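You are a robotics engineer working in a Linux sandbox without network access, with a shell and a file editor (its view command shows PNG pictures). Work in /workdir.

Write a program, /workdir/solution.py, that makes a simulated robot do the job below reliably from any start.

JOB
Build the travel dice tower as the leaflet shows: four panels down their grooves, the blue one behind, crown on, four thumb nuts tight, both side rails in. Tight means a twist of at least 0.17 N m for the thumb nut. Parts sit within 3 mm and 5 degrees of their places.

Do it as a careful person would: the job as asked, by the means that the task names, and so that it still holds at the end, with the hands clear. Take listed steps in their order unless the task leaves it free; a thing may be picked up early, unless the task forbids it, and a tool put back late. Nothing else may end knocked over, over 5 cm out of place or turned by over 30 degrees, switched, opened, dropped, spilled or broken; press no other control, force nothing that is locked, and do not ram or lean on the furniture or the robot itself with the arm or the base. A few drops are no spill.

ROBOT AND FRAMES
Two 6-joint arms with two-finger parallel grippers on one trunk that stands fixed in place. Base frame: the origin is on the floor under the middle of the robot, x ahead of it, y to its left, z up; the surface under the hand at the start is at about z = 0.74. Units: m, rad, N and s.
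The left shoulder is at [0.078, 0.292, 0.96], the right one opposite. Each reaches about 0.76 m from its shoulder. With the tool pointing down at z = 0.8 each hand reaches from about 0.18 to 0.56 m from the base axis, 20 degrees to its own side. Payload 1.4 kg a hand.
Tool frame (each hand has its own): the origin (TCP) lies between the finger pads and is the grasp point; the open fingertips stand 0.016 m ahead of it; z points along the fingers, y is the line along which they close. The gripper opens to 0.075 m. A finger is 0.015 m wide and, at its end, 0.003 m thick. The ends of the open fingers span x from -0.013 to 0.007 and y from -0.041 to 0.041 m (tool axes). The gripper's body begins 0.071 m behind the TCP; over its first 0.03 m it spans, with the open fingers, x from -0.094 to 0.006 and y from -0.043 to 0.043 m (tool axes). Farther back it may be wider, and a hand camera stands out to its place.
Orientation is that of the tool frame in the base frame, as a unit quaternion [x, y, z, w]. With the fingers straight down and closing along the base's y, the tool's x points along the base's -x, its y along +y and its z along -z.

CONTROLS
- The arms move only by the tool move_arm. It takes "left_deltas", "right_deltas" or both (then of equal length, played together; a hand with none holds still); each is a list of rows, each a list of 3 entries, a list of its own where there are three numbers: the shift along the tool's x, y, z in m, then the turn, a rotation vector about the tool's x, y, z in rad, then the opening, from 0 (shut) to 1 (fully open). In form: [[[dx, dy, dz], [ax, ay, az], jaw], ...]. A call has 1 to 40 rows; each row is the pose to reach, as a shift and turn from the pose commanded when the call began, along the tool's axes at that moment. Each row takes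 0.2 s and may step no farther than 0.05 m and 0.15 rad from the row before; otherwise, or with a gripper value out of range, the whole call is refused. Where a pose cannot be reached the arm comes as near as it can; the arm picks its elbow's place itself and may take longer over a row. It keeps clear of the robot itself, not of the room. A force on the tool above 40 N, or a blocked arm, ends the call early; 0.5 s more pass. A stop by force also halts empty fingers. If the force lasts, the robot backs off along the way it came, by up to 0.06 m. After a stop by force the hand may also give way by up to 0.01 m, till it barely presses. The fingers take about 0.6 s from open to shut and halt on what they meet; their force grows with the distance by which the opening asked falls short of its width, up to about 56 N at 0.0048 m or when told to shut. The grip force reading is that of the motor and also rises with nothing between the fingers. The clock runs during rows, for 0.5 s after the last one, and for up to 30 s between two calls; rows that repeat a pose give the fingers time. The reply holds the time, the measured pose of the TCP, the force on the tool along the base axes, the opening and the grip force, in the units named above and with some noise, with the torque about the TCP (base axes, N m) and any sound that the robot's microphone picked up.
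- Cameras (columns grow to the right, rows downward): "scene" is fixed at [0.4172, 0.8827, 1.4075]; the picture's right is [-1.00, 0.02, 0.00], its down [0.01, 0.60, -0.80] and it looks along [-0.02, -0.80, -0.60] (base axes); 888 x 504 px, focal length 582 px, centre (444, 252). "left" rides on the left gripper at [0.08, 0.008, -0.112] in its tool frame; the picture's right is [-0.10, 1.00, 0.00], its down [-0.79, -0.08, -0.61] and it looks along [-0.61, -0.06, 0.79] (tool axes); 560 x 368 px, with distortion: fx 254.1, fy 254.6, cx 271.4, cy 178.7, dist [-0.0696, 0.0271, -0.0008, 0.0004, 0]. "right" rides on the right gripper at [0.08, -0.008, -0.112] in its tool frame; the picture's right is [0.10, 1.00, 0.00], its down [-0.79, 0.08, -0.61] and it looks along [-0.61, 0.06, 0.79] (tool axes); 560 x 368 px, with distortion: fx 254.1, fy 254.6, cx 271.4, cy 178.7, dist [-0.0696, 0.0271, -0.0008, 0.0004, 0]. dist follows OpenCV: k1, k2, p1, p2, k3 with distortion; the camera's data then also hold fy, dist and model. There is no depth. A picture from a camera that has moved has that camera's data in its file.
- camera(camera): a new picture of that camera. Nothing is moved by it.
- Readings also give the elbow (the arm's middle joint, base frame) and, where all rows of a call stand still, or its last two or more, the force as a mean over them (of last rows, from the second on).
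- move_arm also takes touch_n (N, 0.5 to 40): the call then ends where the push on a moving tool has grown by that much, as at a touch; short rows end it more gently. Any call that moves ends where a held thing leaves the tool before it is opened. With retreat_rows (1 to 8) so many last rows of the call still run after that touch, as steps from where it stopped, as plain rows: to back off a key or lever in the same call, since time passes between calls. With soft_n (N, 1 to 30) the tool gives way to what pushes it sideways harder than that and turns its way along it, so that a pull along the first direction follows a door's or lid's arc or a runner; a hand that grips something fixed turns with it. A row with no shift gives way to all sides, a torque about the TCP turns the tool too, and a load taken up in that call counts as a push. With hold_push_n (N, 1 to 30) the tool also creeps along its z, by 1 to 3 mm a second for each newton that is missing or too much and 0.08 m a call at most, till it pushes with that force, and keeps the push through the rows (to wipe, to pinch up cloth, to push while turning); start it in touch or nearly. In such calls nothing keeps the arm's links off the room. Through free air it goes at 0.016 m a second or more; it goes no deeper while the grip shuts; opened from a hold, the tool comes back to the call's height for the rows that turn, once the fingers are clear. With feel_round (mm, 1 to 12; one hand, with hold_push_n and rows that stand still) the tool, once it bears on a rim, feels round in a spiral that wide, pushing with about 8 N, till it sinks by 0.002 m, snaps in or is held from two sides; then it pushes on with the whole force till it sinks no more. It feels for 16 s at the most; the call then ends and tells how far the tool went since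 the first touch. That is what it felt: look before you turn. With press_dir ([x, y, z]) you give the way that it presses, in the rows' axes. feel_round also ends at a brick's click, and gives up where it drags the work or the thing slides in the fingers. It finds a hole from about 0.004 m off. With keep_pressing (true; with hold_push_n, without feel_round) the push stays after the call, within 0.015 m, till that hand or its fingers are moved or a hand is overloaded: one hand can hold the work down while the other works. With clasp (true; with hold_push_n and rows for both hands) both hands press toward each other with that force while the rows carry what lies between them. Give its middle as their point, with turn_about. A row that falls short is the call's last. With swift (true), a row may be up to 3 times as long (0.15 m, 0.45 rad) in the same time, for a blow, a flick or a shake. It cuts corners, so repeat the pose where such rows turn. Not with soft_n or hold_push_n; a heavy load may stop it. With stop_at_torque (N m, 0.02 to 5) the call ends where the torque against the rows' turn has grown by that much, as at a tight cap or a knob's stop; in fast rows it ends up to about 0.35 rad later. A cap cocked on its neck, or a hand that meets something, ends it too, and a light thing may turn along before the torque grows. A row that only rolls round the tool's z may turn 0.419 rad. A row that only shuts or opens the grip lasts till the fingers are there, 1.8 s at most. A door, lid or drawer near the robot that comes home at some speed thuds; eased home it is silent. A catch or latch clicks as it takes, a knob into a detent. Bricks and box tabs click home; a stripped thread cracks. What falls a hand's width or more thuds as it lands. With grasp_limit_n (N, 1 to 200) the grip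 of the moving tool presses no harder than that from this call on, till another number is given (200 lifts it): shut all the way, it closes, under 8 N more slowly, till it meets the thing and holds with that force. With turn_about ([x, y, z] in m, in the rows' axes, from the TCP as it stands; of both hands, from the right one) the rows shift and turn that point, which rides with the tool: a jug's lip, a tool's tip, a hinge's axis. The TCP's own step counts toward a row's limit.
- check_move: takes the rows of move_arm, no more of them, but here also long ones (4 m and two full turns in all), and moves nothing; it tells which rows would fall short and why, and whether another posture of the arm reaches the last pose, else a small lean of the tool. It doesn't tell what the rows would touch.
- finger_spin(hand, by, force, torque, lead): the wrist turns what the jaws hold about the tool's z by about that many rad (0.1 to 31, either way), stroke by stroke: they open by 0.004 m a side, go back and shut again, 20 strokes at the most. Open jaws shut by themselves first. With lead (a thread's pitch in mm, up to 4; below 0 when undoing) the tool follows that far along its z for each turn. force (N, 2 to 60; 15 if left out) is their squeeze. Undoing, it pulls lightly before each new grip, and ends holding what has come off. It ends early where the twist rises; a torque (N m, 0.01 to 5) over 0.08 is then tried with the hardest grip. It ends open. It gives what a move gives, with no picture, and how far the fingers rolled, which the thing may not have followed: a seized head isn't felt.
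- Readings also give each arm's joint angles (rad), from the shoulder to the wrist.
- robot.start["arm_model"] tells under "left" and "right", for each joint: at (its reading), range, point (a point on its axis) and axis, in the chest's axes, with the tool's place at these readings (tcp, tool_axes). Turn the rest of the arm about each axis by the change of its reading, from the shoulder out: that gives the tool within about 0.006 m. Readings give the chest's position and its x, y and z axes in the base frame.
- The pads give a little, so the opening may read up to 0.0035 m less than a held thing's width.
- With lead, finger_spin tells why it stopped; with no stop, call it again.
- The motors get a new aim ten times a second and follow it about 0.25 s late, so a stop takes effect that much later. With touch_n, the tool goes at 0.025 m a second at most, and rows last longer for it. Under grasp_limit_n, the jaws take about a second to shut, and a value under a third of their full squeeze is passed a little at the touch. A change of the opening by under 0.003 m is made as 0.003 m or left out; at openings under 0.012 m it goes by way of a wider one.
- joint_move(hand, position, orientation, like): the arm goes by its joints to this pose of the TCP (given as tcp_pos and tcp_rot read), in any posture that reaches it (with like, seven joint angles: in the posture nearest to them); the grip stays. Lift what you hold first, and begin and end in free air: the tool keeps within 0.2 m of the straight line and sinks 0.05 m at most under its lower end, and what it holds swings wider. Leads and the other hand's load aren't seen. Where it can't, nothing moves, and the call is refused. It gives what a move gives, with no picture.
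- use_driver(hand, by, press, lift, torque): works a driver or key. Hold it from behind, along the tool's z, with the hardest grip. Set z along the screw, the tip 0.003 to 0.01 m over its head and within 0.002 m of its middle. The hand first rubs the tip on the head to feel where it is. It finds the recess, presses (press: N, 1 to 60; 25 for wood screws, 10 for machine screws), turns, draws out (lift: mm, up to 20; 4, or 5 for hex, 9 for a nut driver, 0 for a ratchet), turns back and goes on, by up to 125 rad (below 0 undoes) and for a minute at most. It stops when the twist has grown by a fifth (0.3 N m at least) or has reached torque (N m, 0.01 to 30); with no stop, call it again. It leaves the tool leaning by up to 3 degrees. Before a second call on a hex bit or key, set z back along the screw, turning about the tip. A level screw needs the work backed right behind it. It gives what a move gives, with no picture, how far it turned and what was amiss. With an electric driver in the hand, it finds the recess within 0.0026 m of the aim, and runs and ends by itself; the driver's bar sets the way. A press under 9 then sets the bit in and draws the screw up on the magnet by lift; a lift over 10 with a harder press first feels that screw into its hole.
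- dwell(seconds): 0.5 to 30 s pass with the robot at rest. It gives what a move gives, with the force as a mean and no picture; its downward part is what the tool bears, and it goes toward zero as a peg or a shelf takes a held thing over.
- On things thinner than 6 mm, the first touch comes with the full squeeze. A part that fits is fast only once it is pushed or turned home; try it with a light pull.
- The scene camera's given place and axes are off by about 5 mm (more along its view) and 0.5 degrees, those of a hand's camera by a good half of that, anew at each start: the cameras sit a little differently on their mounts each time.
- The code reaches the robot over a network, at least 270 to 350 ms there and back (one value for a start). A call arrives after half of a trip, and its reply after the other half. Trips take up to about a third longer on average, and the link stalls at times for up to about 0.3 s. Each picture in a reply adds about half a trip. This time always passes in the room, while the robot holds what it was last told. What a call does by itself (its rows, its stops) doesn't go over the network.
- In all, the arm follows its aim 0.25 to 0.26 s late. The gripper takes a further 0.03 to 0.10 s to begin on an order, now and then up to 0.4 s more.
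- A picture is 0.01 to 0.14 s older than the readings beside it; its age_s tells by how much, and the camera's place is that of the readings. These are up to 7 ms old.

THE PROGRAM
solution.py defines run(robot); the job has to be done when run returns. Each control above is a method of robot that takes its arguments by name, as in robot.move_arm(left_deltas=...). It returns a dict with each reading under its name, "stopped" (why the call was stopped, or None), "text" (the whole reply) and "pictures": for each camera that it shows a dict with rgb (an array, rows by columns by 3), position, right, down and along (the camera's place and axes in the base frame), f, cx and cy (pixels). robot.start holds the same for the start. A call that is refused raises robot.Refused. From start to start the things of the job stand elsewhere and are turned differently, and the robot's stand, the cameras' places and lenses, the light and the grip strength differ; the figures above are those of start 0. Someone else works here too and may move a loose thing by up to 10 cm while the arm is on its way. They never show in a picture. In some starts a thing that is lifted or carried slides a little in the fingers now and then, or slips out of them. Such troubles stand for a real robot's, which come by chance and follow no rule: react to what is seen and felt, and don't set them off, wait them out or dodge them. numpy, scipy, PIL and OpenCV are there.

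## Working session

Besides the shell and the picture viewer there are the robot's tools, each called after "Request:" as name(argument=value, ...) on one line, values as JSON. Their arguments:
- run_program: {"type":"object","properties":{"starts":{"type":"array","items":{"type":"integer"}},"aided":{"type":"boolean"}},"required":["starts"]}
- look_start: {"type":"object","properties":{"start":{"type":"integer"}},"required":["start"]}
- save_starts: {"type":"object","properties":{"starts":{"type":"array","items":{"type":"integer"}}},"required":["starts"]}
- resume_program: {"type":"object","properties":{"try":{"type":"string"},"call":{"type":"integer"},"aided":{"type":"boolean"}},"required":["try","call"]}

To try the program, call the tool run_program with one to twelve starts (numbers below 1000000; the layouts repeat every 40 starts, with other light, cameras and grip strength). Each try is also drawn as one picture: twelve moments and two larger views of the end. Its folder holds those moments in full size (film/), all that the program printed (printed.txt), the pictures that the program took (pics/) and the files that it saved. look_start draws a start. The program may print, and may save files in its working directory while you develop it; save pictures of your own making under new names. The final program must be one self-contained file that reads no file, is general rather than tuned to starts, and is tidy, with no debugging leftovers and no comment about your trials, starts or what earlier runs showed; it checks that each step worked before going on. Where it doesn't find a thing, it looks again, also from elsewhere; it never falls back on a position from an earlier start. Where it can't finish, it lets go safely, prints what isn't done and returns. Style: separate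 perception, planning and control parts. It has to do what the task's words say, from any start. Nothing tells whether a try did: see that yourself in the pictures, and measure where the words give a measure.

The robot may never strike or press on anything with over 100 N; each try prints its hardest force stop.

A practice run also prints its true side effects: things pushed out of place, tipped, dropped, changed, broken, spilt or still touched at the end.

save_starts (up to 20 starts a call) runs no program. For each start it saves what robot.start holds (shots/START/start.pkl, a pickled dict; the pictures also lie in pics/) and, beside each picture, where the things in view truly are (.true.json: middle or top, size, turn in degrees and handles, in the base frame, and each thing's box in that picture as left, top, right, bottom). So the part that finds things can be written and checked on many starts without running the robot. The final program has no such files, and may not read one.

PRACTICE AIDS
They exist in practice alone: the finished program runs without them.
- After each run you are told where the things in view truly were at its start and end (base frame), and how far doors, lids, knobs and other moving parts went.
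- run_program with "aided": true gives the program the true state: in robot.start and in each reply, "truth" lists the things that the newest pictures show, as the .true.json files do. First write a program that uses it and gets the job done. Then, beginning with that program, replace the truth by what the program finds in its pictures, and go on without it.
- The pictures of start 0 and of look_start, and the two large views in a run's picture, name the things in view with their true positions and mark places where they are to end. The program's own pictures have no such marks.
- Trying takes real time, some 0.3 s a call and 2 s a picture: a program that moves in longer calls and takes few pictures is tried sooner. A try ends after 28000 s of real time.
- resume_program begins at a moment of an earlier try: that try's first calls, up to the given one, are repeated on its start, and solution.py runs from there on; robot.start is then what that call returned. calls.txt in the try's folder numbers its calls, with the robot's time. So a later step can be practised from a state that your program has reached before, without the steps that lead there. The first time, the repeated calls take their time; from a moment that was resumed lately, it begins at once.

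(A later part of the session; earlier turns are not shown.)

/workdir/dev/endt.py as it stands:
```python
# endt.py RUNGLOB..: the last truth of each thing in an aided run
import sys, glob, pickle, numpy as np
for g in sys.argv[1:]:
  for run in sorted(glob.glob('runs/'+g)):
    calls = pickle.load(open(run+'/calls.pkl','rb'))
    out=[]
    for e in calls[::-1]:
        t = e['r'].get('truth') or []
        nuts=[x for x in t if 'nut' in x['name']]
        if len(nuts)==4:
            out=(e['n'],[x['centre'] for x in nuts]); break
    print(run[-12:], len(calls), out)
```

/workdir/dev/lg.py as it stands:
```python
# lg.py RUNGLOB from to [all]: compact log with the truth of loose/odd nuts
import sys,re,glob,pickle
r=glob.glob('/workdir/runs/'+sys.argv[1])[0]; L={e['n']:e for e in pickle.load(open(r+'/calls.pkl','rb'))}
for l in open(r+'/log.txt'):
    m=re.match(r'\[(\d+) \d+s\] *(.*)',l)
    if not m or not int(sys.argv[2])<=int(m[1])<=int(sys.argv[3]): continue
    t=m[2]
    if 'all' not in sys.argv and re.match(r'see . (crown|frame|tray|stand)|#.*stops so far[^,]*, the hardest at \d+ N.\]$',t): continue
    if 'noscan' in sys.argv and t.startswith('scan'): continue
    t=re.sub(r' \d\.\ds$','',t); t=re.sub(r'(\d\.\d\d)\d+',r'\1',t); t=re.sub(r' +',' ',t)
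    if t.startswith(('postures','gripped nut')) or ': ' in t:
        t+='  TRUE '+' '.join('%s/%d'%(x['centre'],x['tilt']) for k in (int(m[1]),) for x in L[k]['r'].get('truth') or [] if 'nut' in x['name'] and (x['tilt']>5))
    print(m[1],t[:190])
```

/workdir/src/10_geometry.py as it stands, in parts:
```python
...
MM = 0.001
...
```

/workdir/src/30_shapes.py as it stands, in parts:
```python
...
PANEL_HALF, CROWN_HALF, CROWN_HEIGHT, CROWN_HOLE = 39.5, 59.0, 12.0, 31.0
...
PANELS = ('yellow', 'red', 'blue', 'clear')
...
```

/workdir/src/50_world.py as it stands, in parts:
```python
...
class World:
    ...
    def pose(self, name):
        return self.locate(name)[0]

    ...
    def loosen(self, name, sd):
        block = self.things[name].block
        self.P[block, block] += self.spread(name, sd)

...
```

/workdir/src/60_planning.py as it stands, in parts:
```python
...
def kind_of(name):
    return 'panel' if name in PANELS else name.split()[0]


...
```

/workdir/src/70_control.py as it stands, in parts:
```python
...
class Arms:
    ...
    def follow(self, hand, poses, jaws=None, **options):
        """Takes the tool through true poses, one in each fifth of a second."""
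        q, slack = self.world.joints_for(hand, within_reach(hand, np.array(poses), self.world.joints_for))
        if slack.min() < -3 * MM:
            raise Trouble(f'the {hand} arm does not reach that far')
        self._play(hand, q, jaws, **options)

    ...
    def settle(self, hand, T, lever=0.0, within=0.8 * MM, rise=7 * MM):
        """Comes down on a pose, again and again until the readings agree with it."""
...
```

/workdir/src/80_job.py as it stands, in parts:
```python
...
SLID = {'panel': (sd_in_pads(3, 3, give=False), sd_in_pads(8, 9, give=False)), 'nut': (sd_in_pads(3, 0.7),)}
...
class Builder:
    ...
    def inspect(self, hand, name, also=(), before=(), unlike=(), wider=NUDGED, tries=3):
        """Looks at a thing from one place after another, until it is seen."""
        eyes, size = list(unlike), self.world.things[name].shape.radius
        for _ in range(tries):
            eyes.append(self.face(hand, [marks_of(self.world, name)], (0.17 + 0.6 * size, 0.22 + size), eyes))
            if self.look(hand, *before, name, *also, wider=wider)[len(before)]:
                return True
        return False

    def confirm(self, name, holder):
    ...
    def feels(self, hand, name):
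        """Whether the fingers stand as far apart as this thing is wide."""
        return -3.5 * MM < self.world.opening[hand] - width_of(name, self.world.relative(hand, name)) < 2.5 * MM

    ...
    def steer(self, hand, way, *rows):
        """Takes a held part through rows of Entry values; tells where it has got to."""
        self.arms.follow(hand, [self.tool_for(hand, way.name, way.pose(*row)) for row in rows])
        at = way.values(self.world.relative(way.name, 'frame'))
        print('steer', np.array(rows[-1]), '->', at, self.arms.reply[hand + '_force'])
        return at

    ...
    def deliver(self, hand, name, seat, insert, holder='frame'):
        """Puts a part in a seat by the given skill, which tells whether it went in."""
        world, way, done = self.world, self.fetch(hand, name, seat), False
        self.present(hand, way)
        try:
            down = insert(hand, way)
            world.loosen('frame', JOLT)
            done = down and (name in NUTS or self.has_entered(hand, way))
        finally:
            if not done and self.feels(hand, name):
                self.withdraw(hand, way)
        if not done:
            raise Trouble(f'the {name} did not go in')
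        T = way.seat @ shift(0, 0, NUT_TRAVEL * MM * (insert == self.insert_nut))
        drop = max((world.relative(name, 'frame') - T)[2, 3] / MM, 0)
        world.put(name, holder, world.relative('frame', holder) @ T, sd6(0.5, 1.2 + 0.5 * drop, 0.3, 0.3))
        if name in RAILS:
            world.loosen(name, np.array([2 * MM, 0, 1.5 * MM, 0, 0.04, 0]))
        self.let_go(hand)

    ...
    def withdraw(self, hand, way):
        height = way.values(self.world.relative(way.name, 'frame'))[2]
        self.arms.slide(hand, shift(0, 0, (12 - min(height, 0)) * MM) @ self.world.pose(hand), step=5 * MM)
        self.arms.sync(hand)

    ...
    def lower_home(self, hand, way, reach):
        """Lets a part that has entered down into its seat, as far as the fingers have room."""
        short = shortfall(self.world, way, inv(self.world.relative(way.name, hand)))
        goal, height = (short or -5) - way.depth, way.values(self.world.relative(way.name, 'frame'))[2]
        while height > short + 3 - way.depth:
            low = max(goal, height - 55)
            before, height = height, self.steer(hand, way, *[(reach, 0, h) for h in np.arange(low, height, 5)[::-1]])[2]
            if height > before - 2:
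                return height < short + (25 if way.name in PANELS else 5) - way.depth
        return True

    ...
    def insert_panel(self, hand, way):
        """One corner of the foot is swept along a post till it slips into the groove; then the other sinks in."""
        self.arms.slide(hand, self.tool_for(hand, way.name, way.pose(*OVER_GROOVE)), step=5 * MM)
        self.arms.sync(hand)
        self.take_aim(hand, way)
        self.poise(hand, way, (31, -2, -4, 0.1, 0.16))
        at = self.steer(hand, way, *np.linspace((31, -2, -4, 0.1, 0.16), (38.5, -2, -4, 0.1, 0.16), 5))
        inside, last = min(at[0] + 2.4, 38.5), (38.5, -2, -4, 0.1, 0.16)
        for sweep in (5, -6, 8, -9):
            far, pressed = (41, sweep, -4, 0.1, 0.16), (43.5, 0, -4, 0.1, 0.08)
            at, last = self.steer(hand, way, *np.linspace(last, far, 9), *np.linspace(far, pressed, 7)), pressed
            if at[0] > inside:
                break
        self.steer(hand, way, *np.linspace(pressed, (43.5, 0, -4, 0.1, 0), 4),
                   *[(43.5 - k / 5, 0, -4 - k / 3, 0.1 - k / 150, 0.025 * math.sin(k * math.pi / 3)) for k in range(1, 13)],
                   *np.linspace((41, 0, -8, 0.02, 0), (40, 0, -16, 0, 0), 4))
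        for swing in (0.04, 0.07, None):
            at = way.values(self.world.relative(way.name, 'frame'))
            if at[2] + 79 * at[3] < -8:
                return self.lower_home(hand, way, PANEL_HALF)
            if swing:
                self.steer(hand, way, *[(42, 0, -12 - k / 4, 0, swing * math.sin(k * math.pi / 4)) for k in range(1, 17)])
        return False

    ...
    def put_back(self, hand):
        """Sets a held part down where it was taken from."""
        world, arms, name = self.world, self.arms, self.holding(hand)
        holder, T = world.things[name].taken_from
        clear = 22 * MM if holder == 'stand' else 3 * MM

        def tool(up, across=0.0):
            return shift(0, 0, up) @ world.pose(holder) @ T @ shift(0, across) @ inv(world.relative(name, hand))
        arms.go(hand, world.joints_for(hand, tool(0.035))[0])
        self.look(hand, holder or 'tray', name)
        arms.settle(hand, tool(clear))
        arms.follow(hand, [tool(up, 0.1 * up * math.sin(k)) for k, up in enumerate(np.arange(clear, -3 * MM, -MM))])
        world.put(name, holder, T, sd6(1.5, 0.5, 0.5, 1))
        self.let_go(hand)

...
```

```bash
cd /workdir; grep -n "steer\|: " runs/028_start60/log.txt | awk -F'[][]' '{split($2,a," "); if (a[1]>150 && a[1]<200) print}' | cut -c1-130 | head -24; cat > /tmp/e4.py <<'E'
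from dev.ed import *
cut(80, "            low = max(goal, height - 55)\n", "        return True\n\n    # -- the skills", '''            at = self.steer(hand, way, *[(reach, 0, h) for h in np.arange(max(goal, height - 32), height, 5)[::-1]])
            if abs(at[0] - reach) > 10 or abs(at[1]) > 8:
                return False
            if at[2] > height - 2:
                return at[2] < short + (25 if way.name in PANELS else 5) - way.depth
            height = at[2]
''')
sub(80, "            if at[2] + 79 * at[3] < -8:\n                return self.lower_home(hand, way, PANEL_HALF)", "            if at[2] + 79 * at[3] < -8:\n                return abs(at[1]) < 3.5 and self.lower_home(hand, way, PANEL_HALF)")
sub(80, '''            if not done and self.feels(hand, name):
                self.withdraw(hand, way)
''', '''            if not done and self.feels(hand, name):
                world.loosen(name, SLID[kind_of(name)][0])
                self.withdraw(hand, way)
''')
sub(80, '''        arms.settle(hand, tool(clear))
        arms.follow(hand, [tool(up, 0.1 * up * math.sin(k)) for k, up in enumerate(np.arange(clear, -3 * MM, -MM))])
''', '''        for swing in (0.1, 0.2, 0.35):
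            arms.settle(hand, tool(clear))
            arms.follow(hand, [tool(up, swing * up * math.sin(k)) for k, up in enumerate(np.arange(clear, -3 * MM, -MM))])
            if world.pose(hand)[2, 3] < tool(8 * MM)[2, 3]:
                break
''')
E
python /tmp/e4.py; sed -n '/def lower_home/,/# -- the skills/p' src/80_job.py
```

```text
152:[155 417s] steer [38.5  -2.   -4.    0.1   0.16] -> [30.8832 -3.116  -2.7175  0.1188  0.1607  0.0094] [0.0, -0.2, 6.4]
153:[156 421s] steer [43.5   0.   -4.    0.1   0.08] -> [32.2495 -0.7524 -3.5157  0.131   0.0995  0.0078] [-0.6, -0.3, 3.3]
154:[157 426s] steer [43.5   0.   -4.    0.1   0.08] -> [31.5254  0.0663 -3.9938  0.1365  0.0982 -0.0013] [0.1, 1.5, 4.6]
155:[158 430s] steer [43.5   0.   -4.    0.1   0.08] -> [31.637  -0.7691 -3.6561  0.1354  0.0949  0.0056] [0.4, 0.7, 5.5]
156:[159 434s] steer [43.5   0.   -4.    0.1   0.08] -> [31.1085 -0.0547 -3.7315  0.1352  0.0923 -0.0004] [-0.6, 1.5, 5.0]
157:[160 439s] steer [ 40.   0. -16.   0.   0.] -> [30.4144  3.6542 -0.0965  0.0627  0.001  -0.0038] [-1.7, 3.1, 15.7]
158:[161 443s] steer [ 42.   0. -16.   0.  -0.] -> [30.0164  3.4313 -0.3658  0.0662 -0.0039  0.0011] [-2.0, 3.7, 13.2]
159:[162 447s] steer [ 42.   0. -16.   0.  -0.] -> [29.0742  4.2101 -0.764   0.0702 -0.0039 -0.0006] [-3.2, 3.7, 10.9]
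160:[163 449s] fit the clear: the clear did not go in
172:[174 474s] steer [38.5  -2.   -4.    0.1   0.16] -> [32.1429 -2.007  -3.8716  0.1089  0.1671 -0.002 ] [0.8, -2.2, 0.6]
173:[175 478s] steer [43.5   0.   -4.    0.1   0.08] -> [36.6827 -0.6029 -4.2965  0.1147  0.09    0.0016] [0.0, -1.0, 0.9]
174:[176 483s] steer [ 40.   0. -16.   0.   0.] -> [ 35.949   -0.1276 -15.0299   0.0143   0.0052  -0.0057] [-0.6, 1.0, -0.5]
175:[177 486s] steer [ 39.5      0.     -70.0299] -> [ 36.4689   0.1061 -68.8627   0.0105   0.0042  -0.0065] [1.1, -1.5, 0.2]
176:[178 489s] steer [  39.5       0.     -123.8627] -> [  36.6112    0.418  -122.5353    0.0054    0.0015   -0.0059] [-0.1, -0.7,
177:[179 490s] steer [  39.5    0.  -139.5] -> [  36.314    -0.0536 -132.1235    0.0085    0.0011   -0.0034] [0.5, -0.2, 6.3]
    def lower_home(self, hand, way, reach):
        """Lets a part that has entered down into its seat, as far as the fingers have room."""
        short = shortfall(self.world, way, inv(self.world.relative(way.name, hand)))
        goal, height = (short or -5) - way.depth, way.values(self.world.relative(way.name, 'frame'))[2]
        while height > short + 3 - way.depth:
            at = self.steer(hand, way, *[(reach, 0, h) for h in np.arange(max(goal, height - 32), height, 5)[::-1]])
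            if abs(at[0] - reach) > 10 or abs(at[1]) > 8:
                return False
            if at[2] > height - 2:
                return at[2] < short + (25 if way.name in PANELS else 5) - way.depth
            height = at[2]
        return True

    # -- the skills for each kind of part
```

```bash
cd /workdir; cat build.py; cat src/10_geometry.py | head -60; python build.py; cp -r src bak/src_034
```

```text
#!/usr/bin/env python
# build.py final | build.py [stop=TITLE] [resume=RUNDIR:TITLE] [extra=file]
import sys,glob,pickle
a=dict(x.split('=',1) for x in sys.argv[1:] if '=' in x)
src=''.join(open(f).read() for f in sorted(glob.glob('/workdir/src/*.py')))
if 'final' not in sys.argv:
    res=None
    if 'resume' in a:
        d,t=a['resume'].split(':'); d=glob.glob('/workdir/runs/'+d)[0]; p=d+'/ck_%s.pkl'%t.replace(' ','_'); res=(p,t); print('resume',d,'call',pickle.load(open(p,'rb'))[0])
    src+='\nRESUME=%r\nSTOP_AT=%r\n'%(res,a.get('stop'))+open('/workdir/dev/harness.py').read()
    if 'extra' in a: src+=open(a['extra']).read()
compile(src,'solution.py','exec'); open('/workdir/solution.py','w').write(src)
"""Builds the travel dice tower with two soft arms and their hand cameras.

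Geometry    poses, the arms' kinematics and the shapes of the parts
Perception  fits those shapes to pictures and learns the arms' errors from them
Planning    chooses the frame's place, grips, view points and free paths
Control     moves the arms
The job     the leaflet's steps, each checked before the next
"""
import copy
import functools
import itertools
import math

import cv2
import numpy as np
from scipy.sparse.csgraph import dijkstra
from scipy.spatial.transform import Rotation

# ======================================================================
# Geometry
# ======================================================================

MM = 0.001
TABLE = 0.74


def rot(v):
    return cv2.Rodrigues(np.asarray(v, float))[0]


def rotvec(R):
    v = np.array([R[2, 1] - R[1, 2], R[0, 2] - R[2, 0], R[1, 0] - R[0, 1]]) / 2
    sine, cosine = np.linalg.norm(v), (np.trace(R) - 1) / 2
    if cosine < -0.99:
        return cv2.Rodrigues(np.ascontiguousarray(R))[0].ravel()
    return v * (math.atan2(sine, cosine) / sine if sine > 1e-9 else 1.0)


def pose(R=None, p=(0, 0, 0)):
    T = np.eye(4)
    if R is not None:
        T[:3, :3] = R
    T[:3, 3] = p
    return T


def shift(x=0.0, y=0.0, z=0.0):
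    """A translation; arrays give a stack of them."""
    x, y, z = np.broadcast_arrays(x, y, z)
    T = np.tile(np.eye(4), x.shape + (1, 1))
    T[..., 0, 3], T[..., 1, 3], T[..., 2, 3] = x, y, z
    return T


def turn(axis, angle):
    """A turn about 'x', 'y' or 'z'; an array of angles gives a stack of them."""
    i, j = {'x': (1, 2), 'y': (2, 0), 'z': (0, 1)}[axis]
    T = np.tile(np.eye(4), np.shape(angle) + (1, 1))
    T[..., i, i] = T[..., j, j] = np.cos(angle)
    T[..., j, i] = np.sin(angle)
```

Request:
run_program(starts=[203,204,211,217,225,226,233,239,205,209,215,219], aided=true)

```text
start 203: the program ran to its end; ended at 1657 s after 696 calls; force stops 0; side effects: none; picture: runs/034_start203/film.png
truly, at the start (base frame, m): tower frame middle [0.513, 0.08, 0.827], turned -169.0 degrees; short yellow panel middle [0.443, 0.433, 0.798], turned -117.0 degrees; clear panel middle [0.414, 0.318, 0.815], turned -117.0 degrees; blue panel middle [0.542, 0.384, 0.815], turned -117.0 degrees; tall red panel middle [0.467, 0.292, 0.814], turned -117.0 degrees; square crown middle [0.52, -0.168, 0.752], turned -82.0 degrees; side rail middle [0.445, -0.295, 0.761], turned -82.0 degrees; side rail middle [0.427, -0.171, 0.761], turned -82.0 degrees; thumb nut middle [0.572, -0.261, 0.753], turned -82.0 degrees; thumb nut middle [0.58, -0.316, 0.753], turned -82.0 degrees; thumb nut middle [0.515, -0.269, 0.753], turned -82.0 degrees; thumb nut middle [0.523, -0.325, 0.753], turned -82.0 degrees; fittings tray middle [0.505, -0.223, 0.746], turned -82.0 degrees; panel stand middle [0.467, 0.357, 0.753], turned -117.0 degrees
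truly, at the end (base frame, m): tower frame middle [0.356, 0.108, 0.827], turned -92.0 degrees; short yellow panel middle [0.358, 0.142, 0.841], turned 178.0 degrees; blue panel middle [0.403, 0.161, 0.825], turned 89.0 degrees; tall red panel middle [0.359, 0.183, 0.825], turned -2.0 degrees; square crown middle [0.358, 0.163, 0.899], turned -2.0 degrees; side rail middle [0.4, 0.054, 0.766], turned 88.0 degrees; side rail middle [0.31, 0.057, 0.766], turned -92.0 degrees; thumb nut middle [0.401, 0.116, 0.912], turned -83.0 degrees; thumb nut middle [0.312, 0.119, 0.912], turned -67.0 degrees; thumb nut middle [0.314, 0.209, 0.912], turned -46.0 degrees; thumb nut middle [0.404, 0.206, 0.912], turned -143.0 degrees; panel stand middle [0.467, 0.357, 0.753], turned -117.0 degrees; fittings tray middle [0.505, -0.223, 0.746], turned -82.0 degrees
fit the nut 1: the nut 1 is not where it was
ALL DONE

start 204: the program ran to its end; ended at 740 s after 298 calls; force stops 0; side effects: none; picture: runs/034_start204/film.png
truly, at the start (base frame, m): tower frame middle [0.486, 0.085, 0.827], turned 11.0 degrees; short yellow panel middle [0.434, 0.416, 0.798], turned -101.0 degrees; clear panel middle [0.436, 0.298, 0.815], turned -101.0 degrees; blue panel middle [0.542, 0.395, 0.815], turned -101.0 degrees; tall red panel middle [0.495, 0.286, 0.814], turned -101.0 degrees; square crown middle [0.499, -0.164, 0.752], turned -82.0 degrees; side rail middle [0.424, -0.291, 0.761], turned -82.0 degrees; side rail middle [0.406, -0.166, 0.761], turned -82.0 degrees; thumb nut middle [0.551, -0.257, 0.753], turned -82.0 degrees; thumb nut middle [0.559, -0.312, 0.753], turned -82.0 degrees; thumb nut middle [0.494, -0.265, 0.753], turned -82.0 degrees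; thumb nut middle [0.51, -0.333, 0.753], turned 129.0 degrees; panel stand middle [0.477, 0.349, 0.753], turned -101.0 degrees; fittings tray middle [0.484, -0.219, 0.746], turned -82.0 degrees
truly, at the end (base frame, m): tower frame middle [0.351, 0.046, 0.827], turned -90.0 degrees; short yellow panel middle [0.351, 0.081, 0.841], turned 180.0 degrees; clear panel middle [0.306, 0.102, 0.825], turned -90.0 degrees; blue panel middle [0.397, 0.101, 0.825], turned 90.0 degrees; tall red panel middle [0.352, 0.122, 0.825], turned 0.0 degrees; square crown middle [0.499, -0.164, 0.752], turned -82.0 degrees; side rail middle [0.424, -0.291, 0.761], turned -82.0 degrees; side rail middle [0.406, -0.166, 0.761], turned -82.0 degrees; thumb nut middle [0.551, -0.257, 0.753], turned -82.0 degrees; thumb nut middle [0.559, -0.312, 0.753], turned -82.0 degrees; thumb nut middle [0.494, -0.265, 0.753], turned -82.0 degrees; thumb nut middle [0.51, -0.333, 0.753], turned 129.0 degrees; panel stand middle [0.477, 0.349, 0.753], turned -101.0 degrees; fittings tray middle [0.484, -0.219, 0.746], turned -82.0 degrees
fit the clear: the fingers missed the clear
fit the clear: the fingers missed the clear
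fit the clear: the fingers missed the clear
fit the clear: the fingers missed the clear
fit the clear: the fingers missed the clear
fit the clear: the fingers missed the clear
fit the clear: the fingers missed the clear
NOT DONE fit the clear

start 211: the program ran to its end; ended at 1552 s after 667 calls; force stops 0; side effects: none; picture: runs/034_start211/film.png
truly, at the start (base frame, m): tower frame middle [0.331, -0.025, 0.827], turned -159.0 degrees; short yellow panel middle [0.261, 0.297, 0.798], turned -91.0 degrees; clear panel middle [0.285, 0.181, 0.815], turned -91.0 degrees; blue panel middle [0.372, 0.296, 0.815], turned -91.0 degrees; tall red panel middle [0.345, 0.18, 0.814], turned -91.0 degrees; square crown middle [0.361, -0.26, 0.752], turned -85.0 degrees; side rail middle [0.28, -0.383, 0.761], turned -85.0 degrees; side rail middle [0.269, -0.258, 0.761], turned -85.0 degrees; thumb nut middle [0.409, -0.355, 0.753], turned -85.0 degrees; thumb nut middle [0.414, -0.411, 0.753], turned -85.0 degrees; thumb nut middle [0.351, -0.361, 0.753], turned -85.0 degrees; thumb nut middle [0.356, -0.416, 0.753], turned -85.0 degrees; fittings tray middle [0.344, -0.314, 0.746], turned -85.0 degrees; travel tower leaflet middle [0.596, -0.265, 0.873], turned -90.0 degrees; panel stand middle [0.316, 0.238, 0.753], turned -91.0 degrees
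truly, at the end (base frame, m): tower frame middle [0.286, -0.019, 0.827], turned -91.0 degrees; short yellow panel middle [0.287, 0.015, 0.841], turned 179.0 degrees; clear panel middle [0.243, 0.037, 0.825], turned -91.0 degrees; blue panel middle [0.333, 0.034, 0.825], turned -91.0 degrees; tall red panel middle [0.288, 0.056, 0.825], turned -1.0 degrees; square crown middle [0.288, 0.036, 0.899], turned 179.0 degrees; side rail middle [0.24, -0.071, 0.766], turned 89.0 degrees; side rail middle [0.33, -0.072, 0.766], turned -92.0 degrees; thumb nut middle [0.334, 0.08, 0.912], turned -84.0 degrees; thumb nut middle [0.332, -0.01, 0.912], turned -115.0 degrees; thumb nut middle [0.244, 0.082, 0.912], turned -83.0 degrees; thumb nut middle [0.242, -0.008, 0.912], turned -152.0 degrees; fittings tray middle [0.344, -0.314, 0.746], turned -85.0 degrees; panel stand middle [0.316, 0.238, 0.753], turned -91.0 degrees; red t-shirt middle [0.544, 0.526, 0.79], its own corners (two of the hem, then the upper outer ends) [[0.501, 0.428, 0.746], [0.519, 0.46, 0.745], [0.584, 0.43, 0.774], [0.569, 0.43, 0.748]], the middle of its top edge [0.566, 0.584, 0.823], 12% lying open; travel tower leaflet middle [0.596, -0.265, 0.873], turned -90.0 degrees
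fit the nut 1: the nut 1 is not where it was
ALL DONE

start 217: the program ran to its end; ended at 1513 s after 642 calls; force stops 0; side effects: none; picture: runs/034_start217/film.png
truly, at the start (base frame, m): tower frame middle [0.534, 0.115, 0.827], turned -92.0 degrees; short yellow panel middle [0.412, 0.456, 0.798], turned -94.0 degrees; clear panel middle [0.429, 0.339, 0.815], turned -94.0 degrees; blue panel middle [0.522, 0.449, 0.815], turned -94.0 degrees; tall red panel middle [0.488, 0.335, 0.814], turned -94.0 degrees; square crown middle [0.54, -0.128, 0.752], turned -93.0 degrees; side rail middle [0.442, -0.238, 0.761], turned -93.0 degrees; side rail middle [0.449, -0.112, 0.761], turned -93.0 degrees; thumb nut middle [0.573, -0.229, 0.753], turned -93.0 degrees; thumb nut middle [0.57, -0.285, 0.753], turned -93.0 degrees; thumb nut middle [0.515, -0.226, 0.753], turned -93.0 degrees; thumb nut middle [0.512, -0.282, 0.753], turned -93.0 degrees; panel stand middle [0.463, 0.395, 0.753], turned -94.0 degrees; fittings tray middle [0.515, -0.179, 0.746], turned -93.0 degrees
truly, at the end (base frame, m): tower frame middle [0.381, 0.099, 0.827], turned -82.0 degrees; short yellow panel middle [0.377, 0.133, 0.841], turned -172.0 degrees; clear panel middle [0.329, 0.147, 0.825], turned -82.0 degrees; blue panel middle [0.418, 0.16, 0.825], turned 98.0 degrees; tall red panel middle [0.37, 0.174, 0.825], turned 8.0 degrees; square crown middle [0.373, 0.154, 0.899], turned 8.0 degrees; side rail middle [0.434, 0.054, 0.766], turned -82.0 degrees; side rail middle [0.344, 0.041, 0.766], turned -82.0 degrees; thumb nut middle [0.412, 0.205, 0.912], turned -150.0 degrees; thumb nut middle [0.322, 0.192, 0.912], turned -100.0 degrees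; thumb nut middle [0.424, 0.116, 0.912], turned -55.0 degrees; thumb nut middle [0.335, 0.103, 0.912], turned -117.0 degrees; panel stand middle [0.463, 0.395, 0.753], turned -94.0 degrees; fittings tray middle [0.515, -0.179, 0.746], turned -93.0 degrees
ALL DONE

start 225: the program ran to its end; ended at 1452 s after 605 calls; force stops 0; side effects: none; picture: runs/034_start225/film.png
truly, at the start (base frame, m): tower frame middle [0.324, 0.029, 0.827], turned 165.0 degrees; short yellow panel middle [0.237, 0.347, 0.798], turned -89.0 degrees; clear panel middle [0.265, 0.232, 0.815], turned -89.0 degrees; blue panel middle [0.347, 0.35, 0.815], turned -89.0 degrees; tall red panel middle [0.324, 0.233, 0.814], turned -89.0 degrees; square crown middle [0.387, -0.23, 0.752], turned -106.0 degrees; side rail middle [0.268, -0.316, 0.761], turned -106.0 degrees; side rail middle [0.302, -0.195, 0.761], turned -106.0 degrees; thumb nut middle [0.399, -0.336, 0.753], turned -106.0 degrees; thumb nut middle [0.384, -0.39, 0.753], turned -106.0 degrees; thumb nut middle [0.343, -0.32, 0.753], turned -106.0 degrees; thumb nut middle [0.328, -0.374, 0.753], turned -106.0 degrees; fittings tray middle [0.352, -0.274, 0.746], turned -106.0 degrees; panel stand middle [0.293, 0.291, 0.753], turned -89.0 degrees; travel tower leaflet middle [0.628, -0.245, 0.873], turned -88.0 degrees
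truly, at the end (base frame, m): tower frame middle [0.277, 0.031, 0.827], turned -92.0 degrees; short yellow panel middle [0.278, 0.065, 0.841], turned 178.0 degrees; clear panel middle [0.235, 0.087, 0.825], turned -92.0 degrees; blue panel middle [0.325, 0.083, 0.825], turned 88.0 degrees; tall red panel middle [0.281, 0.107, 0.825], turned -2.0 degrees; square crown middle [0.28, 0.086, 0.899], turned 178.0 degrees; side rail middle [0.32, -0.023, 0.766], turned -93.0 degrees; side rail middle [0.231, -0.02, 0.766], turned -92.0 degrees; thumb nut middle [0.237, 0.133, 0.912], turned -139.0 degrees; thumb nut middle [0.326, 0.129, 0.912], turned -100.0 degrees; thumb nut middle [0.323, 0.039, 0.912], turned -100.0 degrees; panel stand middle [0.292, 0.29, 0.753], turned -88.0 degrees; fittings tray middle [0.352, -0.274, 0.746], turned -106.0 degrees; red t-shirt middle [0.544, 0.576, 0.79], its own corners (two of the hem, then the upper outer ends) [[0.501, 0.478, 0.746], [0.519, 0.51, 0.745], [0.584, 0.48, 0.774], [0.569, 0.48, 0.748]], the middle of its top edge [0.566, 0.634, 0.823], 12% lying open; washing basket middle [0.55, 0.58, 0.782], turned 180.0 degrees; travel tower leaflet middle [0.628, -0.245, 0.873], turned -88.0 degrees
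ALL DONE

start 226: the program ran to its end; ended at 1505 s after 643 calls; force stops 0; side effects: none; picture: runs/034_start226/film.png
truly, at the start (base frame, m): tower frame middle [0.443, -0.049, 0.827], turned -163.0 degrees; short yellow panel middle [0.375, 0.256, 0.798], turned -89.0 degrees; clear panel middle [0.403, 0.141, 0.815], turned -89.0 degrees; blue panel middle [0.485, 0.259, 0.815], turned -89.0 degrees; tall red panel middle [0.462, 0.142, 0.814], turned -89.0 degrees; square crown middle [0.468, -0.314, 0.752], turned -86.0 degrees; side rail middle [0.384, -0.435, 0.761], turned -86.0 degrees; side rail middle [0.375, -0.309, 0.761], turned -86.0 degrees; thumb nut middle [0.513, -0.41, 0.753], turned -86.0 degrees; thumb nut middle [0.517, -0.466, 0.753], turned -86.0 degrees; thumb nut middle [0.456, -0.414, 0.753], turned -86.0 degrees; thumb nut middle [0.469, -0.475, 0.753], turned -71.0 degrees; panel stand middle [0.431, 0.199, 0.753], turned -89.0 degrees; fittings tray middle [0.449, -0.367, 0.746], turned -86.0 degrees; red t-shirt middle [0.644, 0.476, 0.79], its own corners (two of the hem, then the upper outer ends) [[0.601, 0.378, 0.746], [0.619, 0.41, 0.745], [0.684, 0.38, 0.774], [0.669, 0.38, 0.748]], the middle of its top edge [0.666, 0.534, 0.823], 12% lying open; washing basket middle [0.65, 0.48, 0.782], turned 180.0 degrees
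truly, at the end (base frame, m): tower frame middle [0.323, -0.058, 0.827], turned -100.0 degrees; short yellow panel middle [0.329, -0.024, 0.841], turned 170.0 degrees; clear panel middle [0.289, 0.005, 0.825], turned -100.0 degrees; blue panel middle [0.377, -0.011, 0.825], turned -100.0 degrees; tall red panel middle [0.336, 0.017, 0.825], turned -10.0 degrees; square crown middle [0.333, -0.003, 0.899], turned 170.0 degrees; side rail middle [0.359, -0.117, 0.766], turned 80.0 degrees; side rail middle [0.27, -0.1, 0.766], turned 80.0 degrees; thumb nut middle [0.369, -0.056, 0.912], turned -128.0 degrees; thumb nut middle [0.281, -0.04, 0.912], turned -94.0 degrees; thumb nut middle [0.385, 0.033, 0.912], turned -100.0 degrees; thumb nut middle [0.297, 0.049, 0.912], turned 75.0 degrees; fittings tray middle [0.449, -0.367, 0.746], turned -86.0 degrees; panel stand middle [0.431, 0.199, 0.753], turned -89.0 degrees; red t-shirt middle [0.644, 0.476, 0.79], its own corners (two of the hem, then the upper outer ends) [[0.601, 0.378, 0.746], [0.619, 0.41, 0.745], [0.684, 0.38, 0.774], [0.669, 0.38, 0.748]], the middle of its top edge [0.666, 0.534, 0.823], 12% lying open; washing basket middle [0.65, 0.48, 0.782], turned 180.0 degrees
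fit the nut 1: the nut 1 is not where it was
ALL DONE

start 233: the program ran to its end; ended at 1556 s after 665 calls; force stops 0; side effects: none; picture: runs/034_start233/film.png
truly, at the start (base frame, m): tower frame middle [0.536, 0.059, 0.827], turned 31.0 degrees; short yellow panel middle [0.428, 0.389, 0.798], turned -84.0 degrees; clear panel middle [0.465, 0.276, 0.815], turned -84.0 degrees; blue panel middle [0.538, 0.399, 0.815], turned -84.0 degrees; tall red panel middle [0.524, 0.282, 0.814], turned -84.0 degrees; square crown middle [0.554, -0.162, 0.752], turned -91.0 degrees; side rail middle [0.473, -0.289, 0.761], turned -91.0 degrees; side rail middle [0.475, -0.163, 0.761], turned -91.0 degrees; thumb nut middle [0.604, -0.275, 0.753], turned -91.0 degrees; thumb nut middle [0.603, -0.331, 0.753], turned -91.0 degrees; thumb nut middle [0.53, -0.263, 0.753], turned 175.0 degrees; thumb nut middle [0.547, -0.348, 0.753], turned -25.0 degrees; panel stand middle [0.489, 0.336, 0.753], turned -84.0 degrees; fittings tray middle [0.544, -0.227, 0.746], turned -91.0 degrees
truly, at the end (base frame, m): tower frame middle [0.378, 0.061, 0.827], turned -100.0 degrees; short yellow panel middle [0.383, 0.094, 0.841], turned 170.0 degrees; clear panel middle [0.343, 0.123, 0.825], turned -100.0 degrees; blue panel middle [0.431, 0.108, 0.825], turned 80.0 degrees; tall red panel middle [0.391, 0.135, 0.825], turned -10.0 degrees; square crown middle [0.388, 0.115, 0.899], turned -99.0 degrees; side rail middle [0.414, 0.002, 0.766], turned -100.0 degrees; side rail middle [0.325, 0.017, 0.766], turned -99.0 degrees; thumb nut middle [0.439, 0.152, 0.912], turned -129.0 degrees; thumb nut middle [0.335, 0.078, 0.912], turned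 -41.0 degrees; thumb nut middle [0.35, 0.167, 0.912], turned 138.0 degrees; thumb nut middle [0.424, 0.063, 0.912], turned 120.0 degrees; panel stand middle [0.489, 0.336, 0.753], turned -84.0 degrees; fittings tray middle [0.544, -0.227, 0.746], turned -91.0 degrees
ALL DONE

start 239: the program ran to its end; ended at 1511 s after 643 calls; force stops 0; side effects: none; picture: runs/034_start239/film.png
truly, at the start (base frame, m): tower frame middle [0.394, 0.176, 0.827], turned 180.0 degrees; short yellow panel middle [0.372, 0.44, 0.798], turned -79.0 degrees; clear panel middle [0.419, 0.332, 0.815], turned -79.0 degrees; blue panel middle [0.48, 0.462, 0.815], turned -79.0 degrees; tall red panel middle [0.477, 0.343, 0.814], turned -79.0 degrees; square crown middle [0.451, -0.124, 0.752], turned -91.0 degrees; side rail middle [0.357, -0.238, 0.761], turned -91.0 degrees; side rail middle [0.359, -0.112, 0.761], turned -91.0 degrees; thumb nut middle [0.508, -0.227, 0.753], turned -7.0 degrees; thumb nut middle [0.488, -0.28, 0.753], turned -91.0 degrees; thumb nut middle [0.431, -0.223, 0.753], turned -91.0 degrees; thumb nut middle [0.43, -0.279, 0.753], turned -91.0 degrees; panel stand middle [0.437, 0.394, 0.753], turned -79.0 degrees; fittings tray middle [0.428, -0.176, 0.746], turned -91.0 degrees
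truly, at the end (base frame, m): tower frame middle [0.331, 0.109, 0.827], turned -83.0 degrees; short yellow panel middle [0.328, 0.143, 0.841], turned -173.0 degrees; clear panel middle [0.28, 0.158, 0.825], turned -83.0 degrees; blue panel middle [0.369, 0.169, 0.825], turned 97.0 degrees; tall red panel middle [0.322, 0.184, 0.825], turned 7.0 degrees; square crown middle [0.325, 0.164, 0.899], turned -173.0 degrees; side rail middle [0.383, 0.063, 0.766], turned -83.0 degrees; side rail middle [0.294, 0.052, 0.766], turned -83.0 degrees; thumb nut middle [0.275, 0.203, 0.912], turned 42.0 degrees; thumb nut middle [0.364, 0.213, 0.912], turned -37.0 degrees; thumb nut middle [0.375, 0.124, 0.912], turned 3.0 degrees; thumb nut middle [0.286, 0.113, 0.912], turned -110.0 degrees; panel stand middle [0.437, 0.394, 0.753], turned -79.0 degrees; fittings tray middle [0.428, -0.176, 0.746], turned -91.0 degrees
fit the nut 2: the left arm stopped: stopped in row 6 (left hand): the held thing left the tool; the commanded pose is now the measured one
ALL DONE

start 205: the program ran to its end; ended at 1803 s after 780 calls; force stops 0; side effects: none; picture: runs/034_start205/film.png
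truly, at the start (base frame, m): tower frame middle [0.519, -0.028, 0.827], turned -162.0 degrees; short yellow panel middle [0.42, 0.303, 0.798], turned -96.0 degrees; clear panel middle [0.434, 0.185, 0.815], turned -96.0 degrees; blue panel middle [0.53, 0.293, 0.815], turned -96.0 degrees; tall red panel middle [0.493, 0.18, 0.814], turned -96.0 degrees; square crown middle [0.515, -0.28, 0.752], turned -84.0 degrees; side rail middle [0.436, -0.404, 0.761], turned -84.0 degrees; side rail middle [0.423, -0.279, 0.761], turned -84.0 degrees; thumb nut middle [0.576, -0.364, 0.753], turned 155.0 degrees; thumb nut middle [0.571, -0.43, 0.753], turned -84.0 degrees; thumb nut middle [0.507, -0.38, 0.753], turned -84.0 degrees; thumb nut middle [0.513, -0.436, 0.753], turned -84.0 degrees; fittings tray middle [0.499, -0.334, 0.746], turned -84.0 degrees; panel stand middle [0.469, 0.24, 0.753], turned -96.0 degrees
truly, at the end (base frame, m): tower frame middle [0.384, -0.028, 0.827], turned -79.0 degrees; short yellow panel middle [0.378, 0.006, 0.841], turned -169.0 degrees; clear panel middle [0.33, 0.018, 0.825], turned -79.0 degrees; blue panel middle [0.418, 0.035, 0.825], turned 101.0 degrees; tall red panel middle [0.37, 0.047, 0.825], turned 11.0 degrees; square crown middle [0.374, 0.026, 0.899], turned -79.0 degrees; side rail middle [0.438, -0.071, 0.766], turned 101.0 degrees; side rail middle [0.35, -0.088, 0.766], turned 100.0 degrees; thumb nut middle [0.338, -0.026, 0.912], turned 169.0 degrees; thumb nut middle [0.426, -0.01, 0.912], turned -73.0 degrees; thumb nut middle [0.41, 0.079, 0.912], turned -100.0 degrees; thumb nut middle [0.321, 0.062, 0.912], turned -117.0 degrees; fittings tray middle [0.499, -0.334, 0.746], turned -84.0 degrees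; panel stand middle [0.468, 0.24, 0.753], turned -95.0 degrees
fit the rail 2: the rail 2 does not go home
ALL DONE

start 209: the program ran to its end; ended at 1824 s after 773 calls; force stops 0; side effects: none; picture: runs/034_start209/film.png
truly, at the start (base frame, m): tower frame middle [0.461, 0.161, 0.827], turned 14.0 degrees; short yellow panel middle [0.411, 0.457, 0.798], turned -89.0 degrees; clear panel middle [0.438, 0.342, 0.815], turned -89.0 degrees; blue panel middle [0.521, 0.459, 0.815], turned -89.0 degrees; tall red panel middle [0.497, 0.343, 0.814], turned -89.0 degrees; square crown middle [0.522, -0.127, 0.752], turned -96.0 degrees; side rail middle [0.419, -0.232, 0.761], turned -96.0 degrees; side rail middle [0.432, -0.107, 0.761], turned -96.0 degrees; thumb nut middle [0.551, -0.229, 0.753], turned -96.0 degrees; thumb nut middle [0.546, -0.285, 0.753], turned -96.0 degrees; thumb nut middle [0.493, -0.224, 0.753], turned -96.0 degrees; thumb nut middle [0.488, -0.279, 0.753], turned -96.0 degrees; panel stand middle [0.467, 0.4, 0.753], turned -89.0 degrees; fittings tray middle [0.495, -0.176, 0.746], turned -96.0 degrees
truly, at the end (base frame, m): tower frame middle [0.346, 0.107, 0.827], turned -93.0 degrees; short yellow panel middle [0.348, 0.141, 0.841], turned 177.0 degrees; clear panel middle [0.304, 0.164, 0.825], turned -93.0 degrees; blue panel middle [0.394, 0.159, 0.825], turned 87.0 degrees; tall red panel middle [0.35, 0.183, 0.825], turned -3.0 degrees; square crown middle [0.349, 0.162, 0.899], turned -3.0 degrees; side rail middle [0.389, 0.053, 0.766], turned -93.0 degrees; side rail middle [0.299, 0.058, 0.766], turned -93.0 degrees; thumb nut middle [0.396, 0.205, 0.912], turned 174.0 degrees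; thumb nut middle [0.306, 0.209, 0.912], turned -52.0 degrees; thumb nut middle [0.392, 0.115, 0.912], turned -131.0 degrees; thumb nut middle [0.302, 0.119, 0.912], turned -128.0 degrees; panel stand middle [0.467, 0.4, 0.753], turned -89.0 degrees; fittings tray middle [0.495, -0.176, 0.746], turned -96.0 degrees
fit the nut 2: the right arm stopped: stopped in row 5 (right hand): the held thing left the tool; the commanded pose is now the measured one
ALL DONE

start 215: the program ran to its end; ended at 1548 s after 675 calls; force stops 0; side effects: none; picture: runs/034_start215/film.png
truly, at the start (base frame, m): tower frame middle [0.522, -0.091, 0.827], turned -6.0 degrees; short yellow panel middle [0.39, 0.27, 0.798], turned -94.0 degrees; clear panel middle [0.406, 0.152, 0.815], turned -94.0 degrees; blue panel middle [0.499, 0.261, 0.815], turned -94.0 degrees; tall red panel middle [0.465, 0.148, 0.814], turned -94.0 degrees; square crown middle [0.512, -0.317, 0.752], turned -90.0 degrees; side rail middle [0.421, -0.432, 0.761], turned -90.0 degrees; side rail middle [0.42, -0.306, 0.761], turned -90.0 degrees; thumb nut middle [0.552, -0.416, 0.753], turned -90.0 degrees; thumb nut middle [0.552, -0.472, 0.753], turned -90.0 degrees; thumb nut middle [0.489, -0.433, 0.753], turned 179.0 degrees; thumb nut middle [0.494, -0.472, 0.753], turned -90.0 degrees; panel stand middle [0.44, 0.208, 0.753], turned -94.0 degrees; fittings tray middle [0.491, -0.369, 0.746], turned -90.0 degrees
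truly, at the end (base frame, m): tower frame middle [0.353, -0.051, 0.827], turned -92.0 degrees; short yellow panel middle [0.355, -0.017, 0.841], turned 178.0 degrees; clear panel middle [0.31, 0.004, 0.825], turned -92.0 degrees; blue panel middle [0.4, 0.002, 0.825], turned -92.0 degrees; tall red panel middle [0.356, 0.024, 0.825], turned -2.0 degrees; square crown middle [0.355, 0.004, 0.899], turned -92.0 degrees; side rail middle [0.307, -0.102, 0.766], turned 88.0 degrees; side rail middle [0.397, -0.105, 0.766], turned 88.0 degrees; thumb nut middle [0.401, 0.047, 0.912], turned -98.0 degrees; thumb nut middle [0.398, -0.043, 0.912], turned -131.0 degrees; fittings tray middle [0.491, -0.369, 0.746], turned -90.0 degrees; panel stand middle [0.44, 0.208, 0.753], turned -94.0 degrees
fit the rail 1: the rail 1 does not go home
ALL DONE

start 219: the program ran to its end; ended at 1605 s after 666 calls; force stops 0; side effects: none; picture: runs/034_start219/film.png
truly, at the start (base frame, m): tower frame middle [0.35, 0.063, 0.827], turned 158.0 degrees; short yellow panel middle [0.28, 0.399, 0.798], turned -93.0 degrees; clear panel middle [0.299, 0.282, 0.815], turned -93.0 degrees; blue panel middle [0.39, 0.393, 0.815], turned -93.0 degrees; tall red panel middle [0.358, 0.279, 0.814], turned -93.0 degrees; square crown middle [0.375, -0.165, 0.752], turned -84.0 degrees; side rail middle [0.295, -0.289, 0.761], turned -84.0 degrees; side rail middle [0.282, -0.164, 0.761], turned -84.0 degrees; thumb nut middle [0.424, -0.26, 0.753], turned -84.0 degrees; thumb nut middle [0.429, -0.315, 0.753], turned -84.0 degrees; thumb nut middle [0.366, -0.266, 0.753], turned -84.0 degrees; thumb nut middle [0.372, -0.321, 0.753], turned -84.0 degrees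; fittings tray middle [0.358, -0.219, 0.746], turned -84.0 degrees; panel stand middle [0.332, 0.338, 0.753], turned -93.0 degrees; travel tower leaflet middle [0.648, -0.165, 0.873], turned -88.0 degrees
truly, at the end (base frame, m): tower frame middle [0.287, 0.062, 0.827], turned -91.0 degrees; short yellow panel middle [0.288, 0.096, 0.841], turned 179.0 degrees; clear panel middle [0.243, 0.117, 0.825], turned 90.0 degrees; blue panel middle [0.333, 0.116, 0.825], turned 89.0 degrees; tall red panel middle [0.288, 0.138, 0.825], turned -1.0 degrees; square crown middle [0.287, 0.118, 0.899], turned 180.0 degrees; side rail middle [0.332, 0.009, 0.766], turned 89.0 degrees; side rail middle [0.242, 0.01, 0.766], turned -91.0 degrees; thumb nut middle [0.333, 0.161, 0.912], turned -109.0 degrees; thumb nut middle [0.242, 0.072, 0.912], turned -113.0 degrees; thumb nut middle [0.243, 0.162, 0.912], turned -113.0 degrees; thumb nut middle [0.332, 0.071, 0.912], turned -84.0 degrees; panel stand middle [0.332, 0.338, 0.753], turned -93.0 degrees; fittings tray middle [0.358, -0.219, 0.746], turned -84.0 degrees; red t-shirt middle [0.544, 0.627, 0.79], its own corners (two of the hem, then the upper outer ends) [[0.501, 0.528, 0.746], [0.519, 0.56, 0.745], [0.584, 0.53, 0.774], [0.569, 0.53, 0.748]], the middle of its top edge [0.566, 0.685, 0.823], 12% lying open; washing basket middle [0.55, 0.63, 0.782], turned -180.0 degrees
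fit the nut 2: the nut 2 is not where it was
fit the rail 1: the rail 1 is not where it was
ALL DONE
```

```bash
cd /workdir; python dev/endt.py '034*' | cut -c1-140; N=$(grep -m1 "===== fit the clear" runs/034_start204/log.txt | sed 's/\[\([0-9]*\).*/\1/'); python dev/lg.py 034_start204 $N 215 noscan | cut -c1-170 | head -70
```

```text
034_start203 696 (696, [[0.401, 0.116, 0.912], [0.312, 0.119, 0.912], [0.314, 0.209, 0.912], [0.404, 0.206, 0.912]])
034_start204 298 (298, [[0.551, -0.257, 0.753], [0.559, -0.312, 0.753], [0.494, -0.265, 0.753], [0.51, -0.333, 0.753]])
034_start205 780 (780, [[0.338, -0.026, 0.912], [0.426, -0.01, 0.912], [0.41, 0.079, 0.912], [0.321, 0.062, 0.912]])
034_start209 773 (773, [[0.396, 0.205, 0.912], [0.306, 0.209, 0.912], [0.392, 0.115, 0.912], [0.302, 0.119, 0.912]])
034_start211 667 (667, [[0.334, 0.08, 0.912], [0.332, -0.01, 0.912], [0.244, 0.082, 0.912], [0.242, -0.008, 0.912]])
034_start215 675 (675, [[0.401, 0.047, 0.912], [0.309, -0.04, 0.912], [0.311, 0.05, 0.912], [0.398, -0.043, 0.912]])
034_start217 642 (642, [[0.412, 0.205, 0.912], [0.322, 0.192, 0.912], [0.424, 0.116, 0.912], [0.335, 0.103, 0.912]])
034_start219 666 (666, [[0.333, 0.161, 0.912], [0.242, 0.072, 0.912], [0.243, 0.162, 0.912], [0.332, 0.071, 0.912]])
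034_start225 605 (605, [[0.237, 0.133, 0.912], [0.233, 0.043, 0.912], [0.326, 0.129, 0.912], [0.323, 0.039, 0.912]])
034_start226 643 (643, [[0.369, -0.056, 0.912], [0.281, -0.04, 0.912], [0.385, 0.033, 0.912], [0.297, 0.049, 0.912]])
034_start233 665 (665, [[0.439, 0.152, 0.912], [0.335, 0.078, 0.912], [0.35, 0.167, 0.912], [0.424, 0.063, 0.912]])
034_start239 643 (643, [[0.275, 0.203, 0.912], [0.364, 0.213, 0.912], [0.375, 0.124, 0.912], [0.286, 0.113, 0.912]])
140 see r blue True (0.78 n82 c0.8 s2) moved 0.4 0.2
140 seated [ 0.00 0.00 -0.00 0.00 0.00 3.13 ] -0.07 0.00
140 ===== fit the clear
142 see l clear True (0.52 n159 c1.0 s5) moved 1.1 0.7
147 gripped clear 0.00 [-0.00 -0.00 0.00 0.00 -0.00 0.00]
149 see l clear True (0.71 n142 c1.0 s1) moved 0.9 0.5
152 see l clear True (0.75 n142 c1.0 s7) moved 0.4 0.2
153 see r clear True (0.82 n115 c1.0 s6) (0.83 n115 c1.0 s7) (0.81 n116 c1.0 s6) moved 0.7 0.2
153 watch [31.98 26.72 8.69 0.09 0.16 -0.01] doubt 1.69
155 see l clear True (0.74 n142 c1.0 s3) moved 0.1 0.1
156 see r clear True (0.84 n137 c1.0 s0) (0.84 n137 c1.0 s0) (0.84 n137 c1.0 s0) moved 0.4 0.0
156 watch [31.62 26.87 8.65 0.09 0.15 -0.01] doubt 0.54
158 see l clear True (0.72 n142 c1.0 s1) moved 0.1 0.0
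159 see r clear True (0.81 n133 c1.0 s1) (0.82 n133 c1.0 s1) (0.82 n133 c1.0 s1) moved 0.4 0.1
159 watch [29.12 -1.38 9.65 0.10 0.15 0.00] doubt 0.44
163 steer [38.5 -2. -4. 0.1 0.16] -> [37.60 -2.70 -5.24 0.09 0.15 0.00] [0.2, -1.2, -0.1]
164 steer [43.5 0. -4. 0.1 0.08] -> [39.89 -1.81 -4.73 0.11 0.09 0.01] [-0.7, -0.5, -1.0]
165 steer [ 40. 0. -16. 0. 0.] -> [ 38.80 -0.99 -14.99 0.00 0.00 0.00] [0.8, -0.7, -0.6]
166 steer [ 39.5 0. -46.99] -> [ 38.55 -1.33 -46.10 0.00 0.00 0.00] [0.0, 0.3, -0.2]
167 steer [ 39.5 0. -78.10] -> [ 38.95 -1.62 -76.84 0.00 0.00 0.00] [0.9, 0.3, -0.4]
168 steer [ 39.5 0. -108.84] -> [ 38.86 -2.05 -107.34 0.00 0.00 0.00] [0.1, 0.0, -0.6]
169 steer [ 39.5 0. -139.34] -> [ 39.77 -1.86 -125.71 0.00 0.00 0.00 ] [0.4, 2.2, 10.7]
170 steer [ 39.5 0. -139.5] -> [ 39.44 -1.90 -125.80 0.00 0.00 0.01] [1.1, 1.9, 10.6]
172 entered [True, True] [[-39.63 0.82 9.68]
175 see l clear True (0.59 n52 c1.0 s32) moved 23.8 0.6
176 see r clear True (0.57 n41 c1.0 s1) moved 0.2 0.1
176 seated [ 0.00 -0.00 0.02 0.00 -0.00 3.13] 23.78 0.00
178 see l clear True (0.54 n80 c1.0 s15) moved 0.2 0.4
183 gripped clear 0.0 [ 0.00 0.00 0.00 -0.00 -0. 0.00]
185 fit the clear: the fingers missed the clear  TRUE 
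190 see l clear True (0.65 n89 c1.0 s8) moved 0.4 0.3
191 see l clear True (0.62 n89 c1.0 s4) moved 0.1 0.1
192 see r clear True (0.45 n60 c1.0 s1) moved 0.1 0.0
192 seated [ 0.00 -0.00 0.02 -0.00 0.00 3.13] 23.70 0.00
195 see r clear True (0.57 n67 c1.0 s4) moved 0.2 0.0
202 gripped clear 0.0 [ 0.00 -0. -0. -0.00 -0.00 -0.00 ]
204 fit the clear: the fingers missed the clear  TRUE 
210 see l clear True (0.59 n88 c1.0 s4) moved 0.1 0.1
211 see l clear True (0.61 n88 c1.0 s2) moved 0.0 0.1
212 see r clear True (0.50 n67 c1.0 s3) moved 0.1 0.1
212 seated [ 0.00 -0.00 0.02 -0.00 0.00 3.13 ] 23.35 0.00
215 see l clear True (0.43 n77 c1.0 s2) moved 0.0 0.0
```

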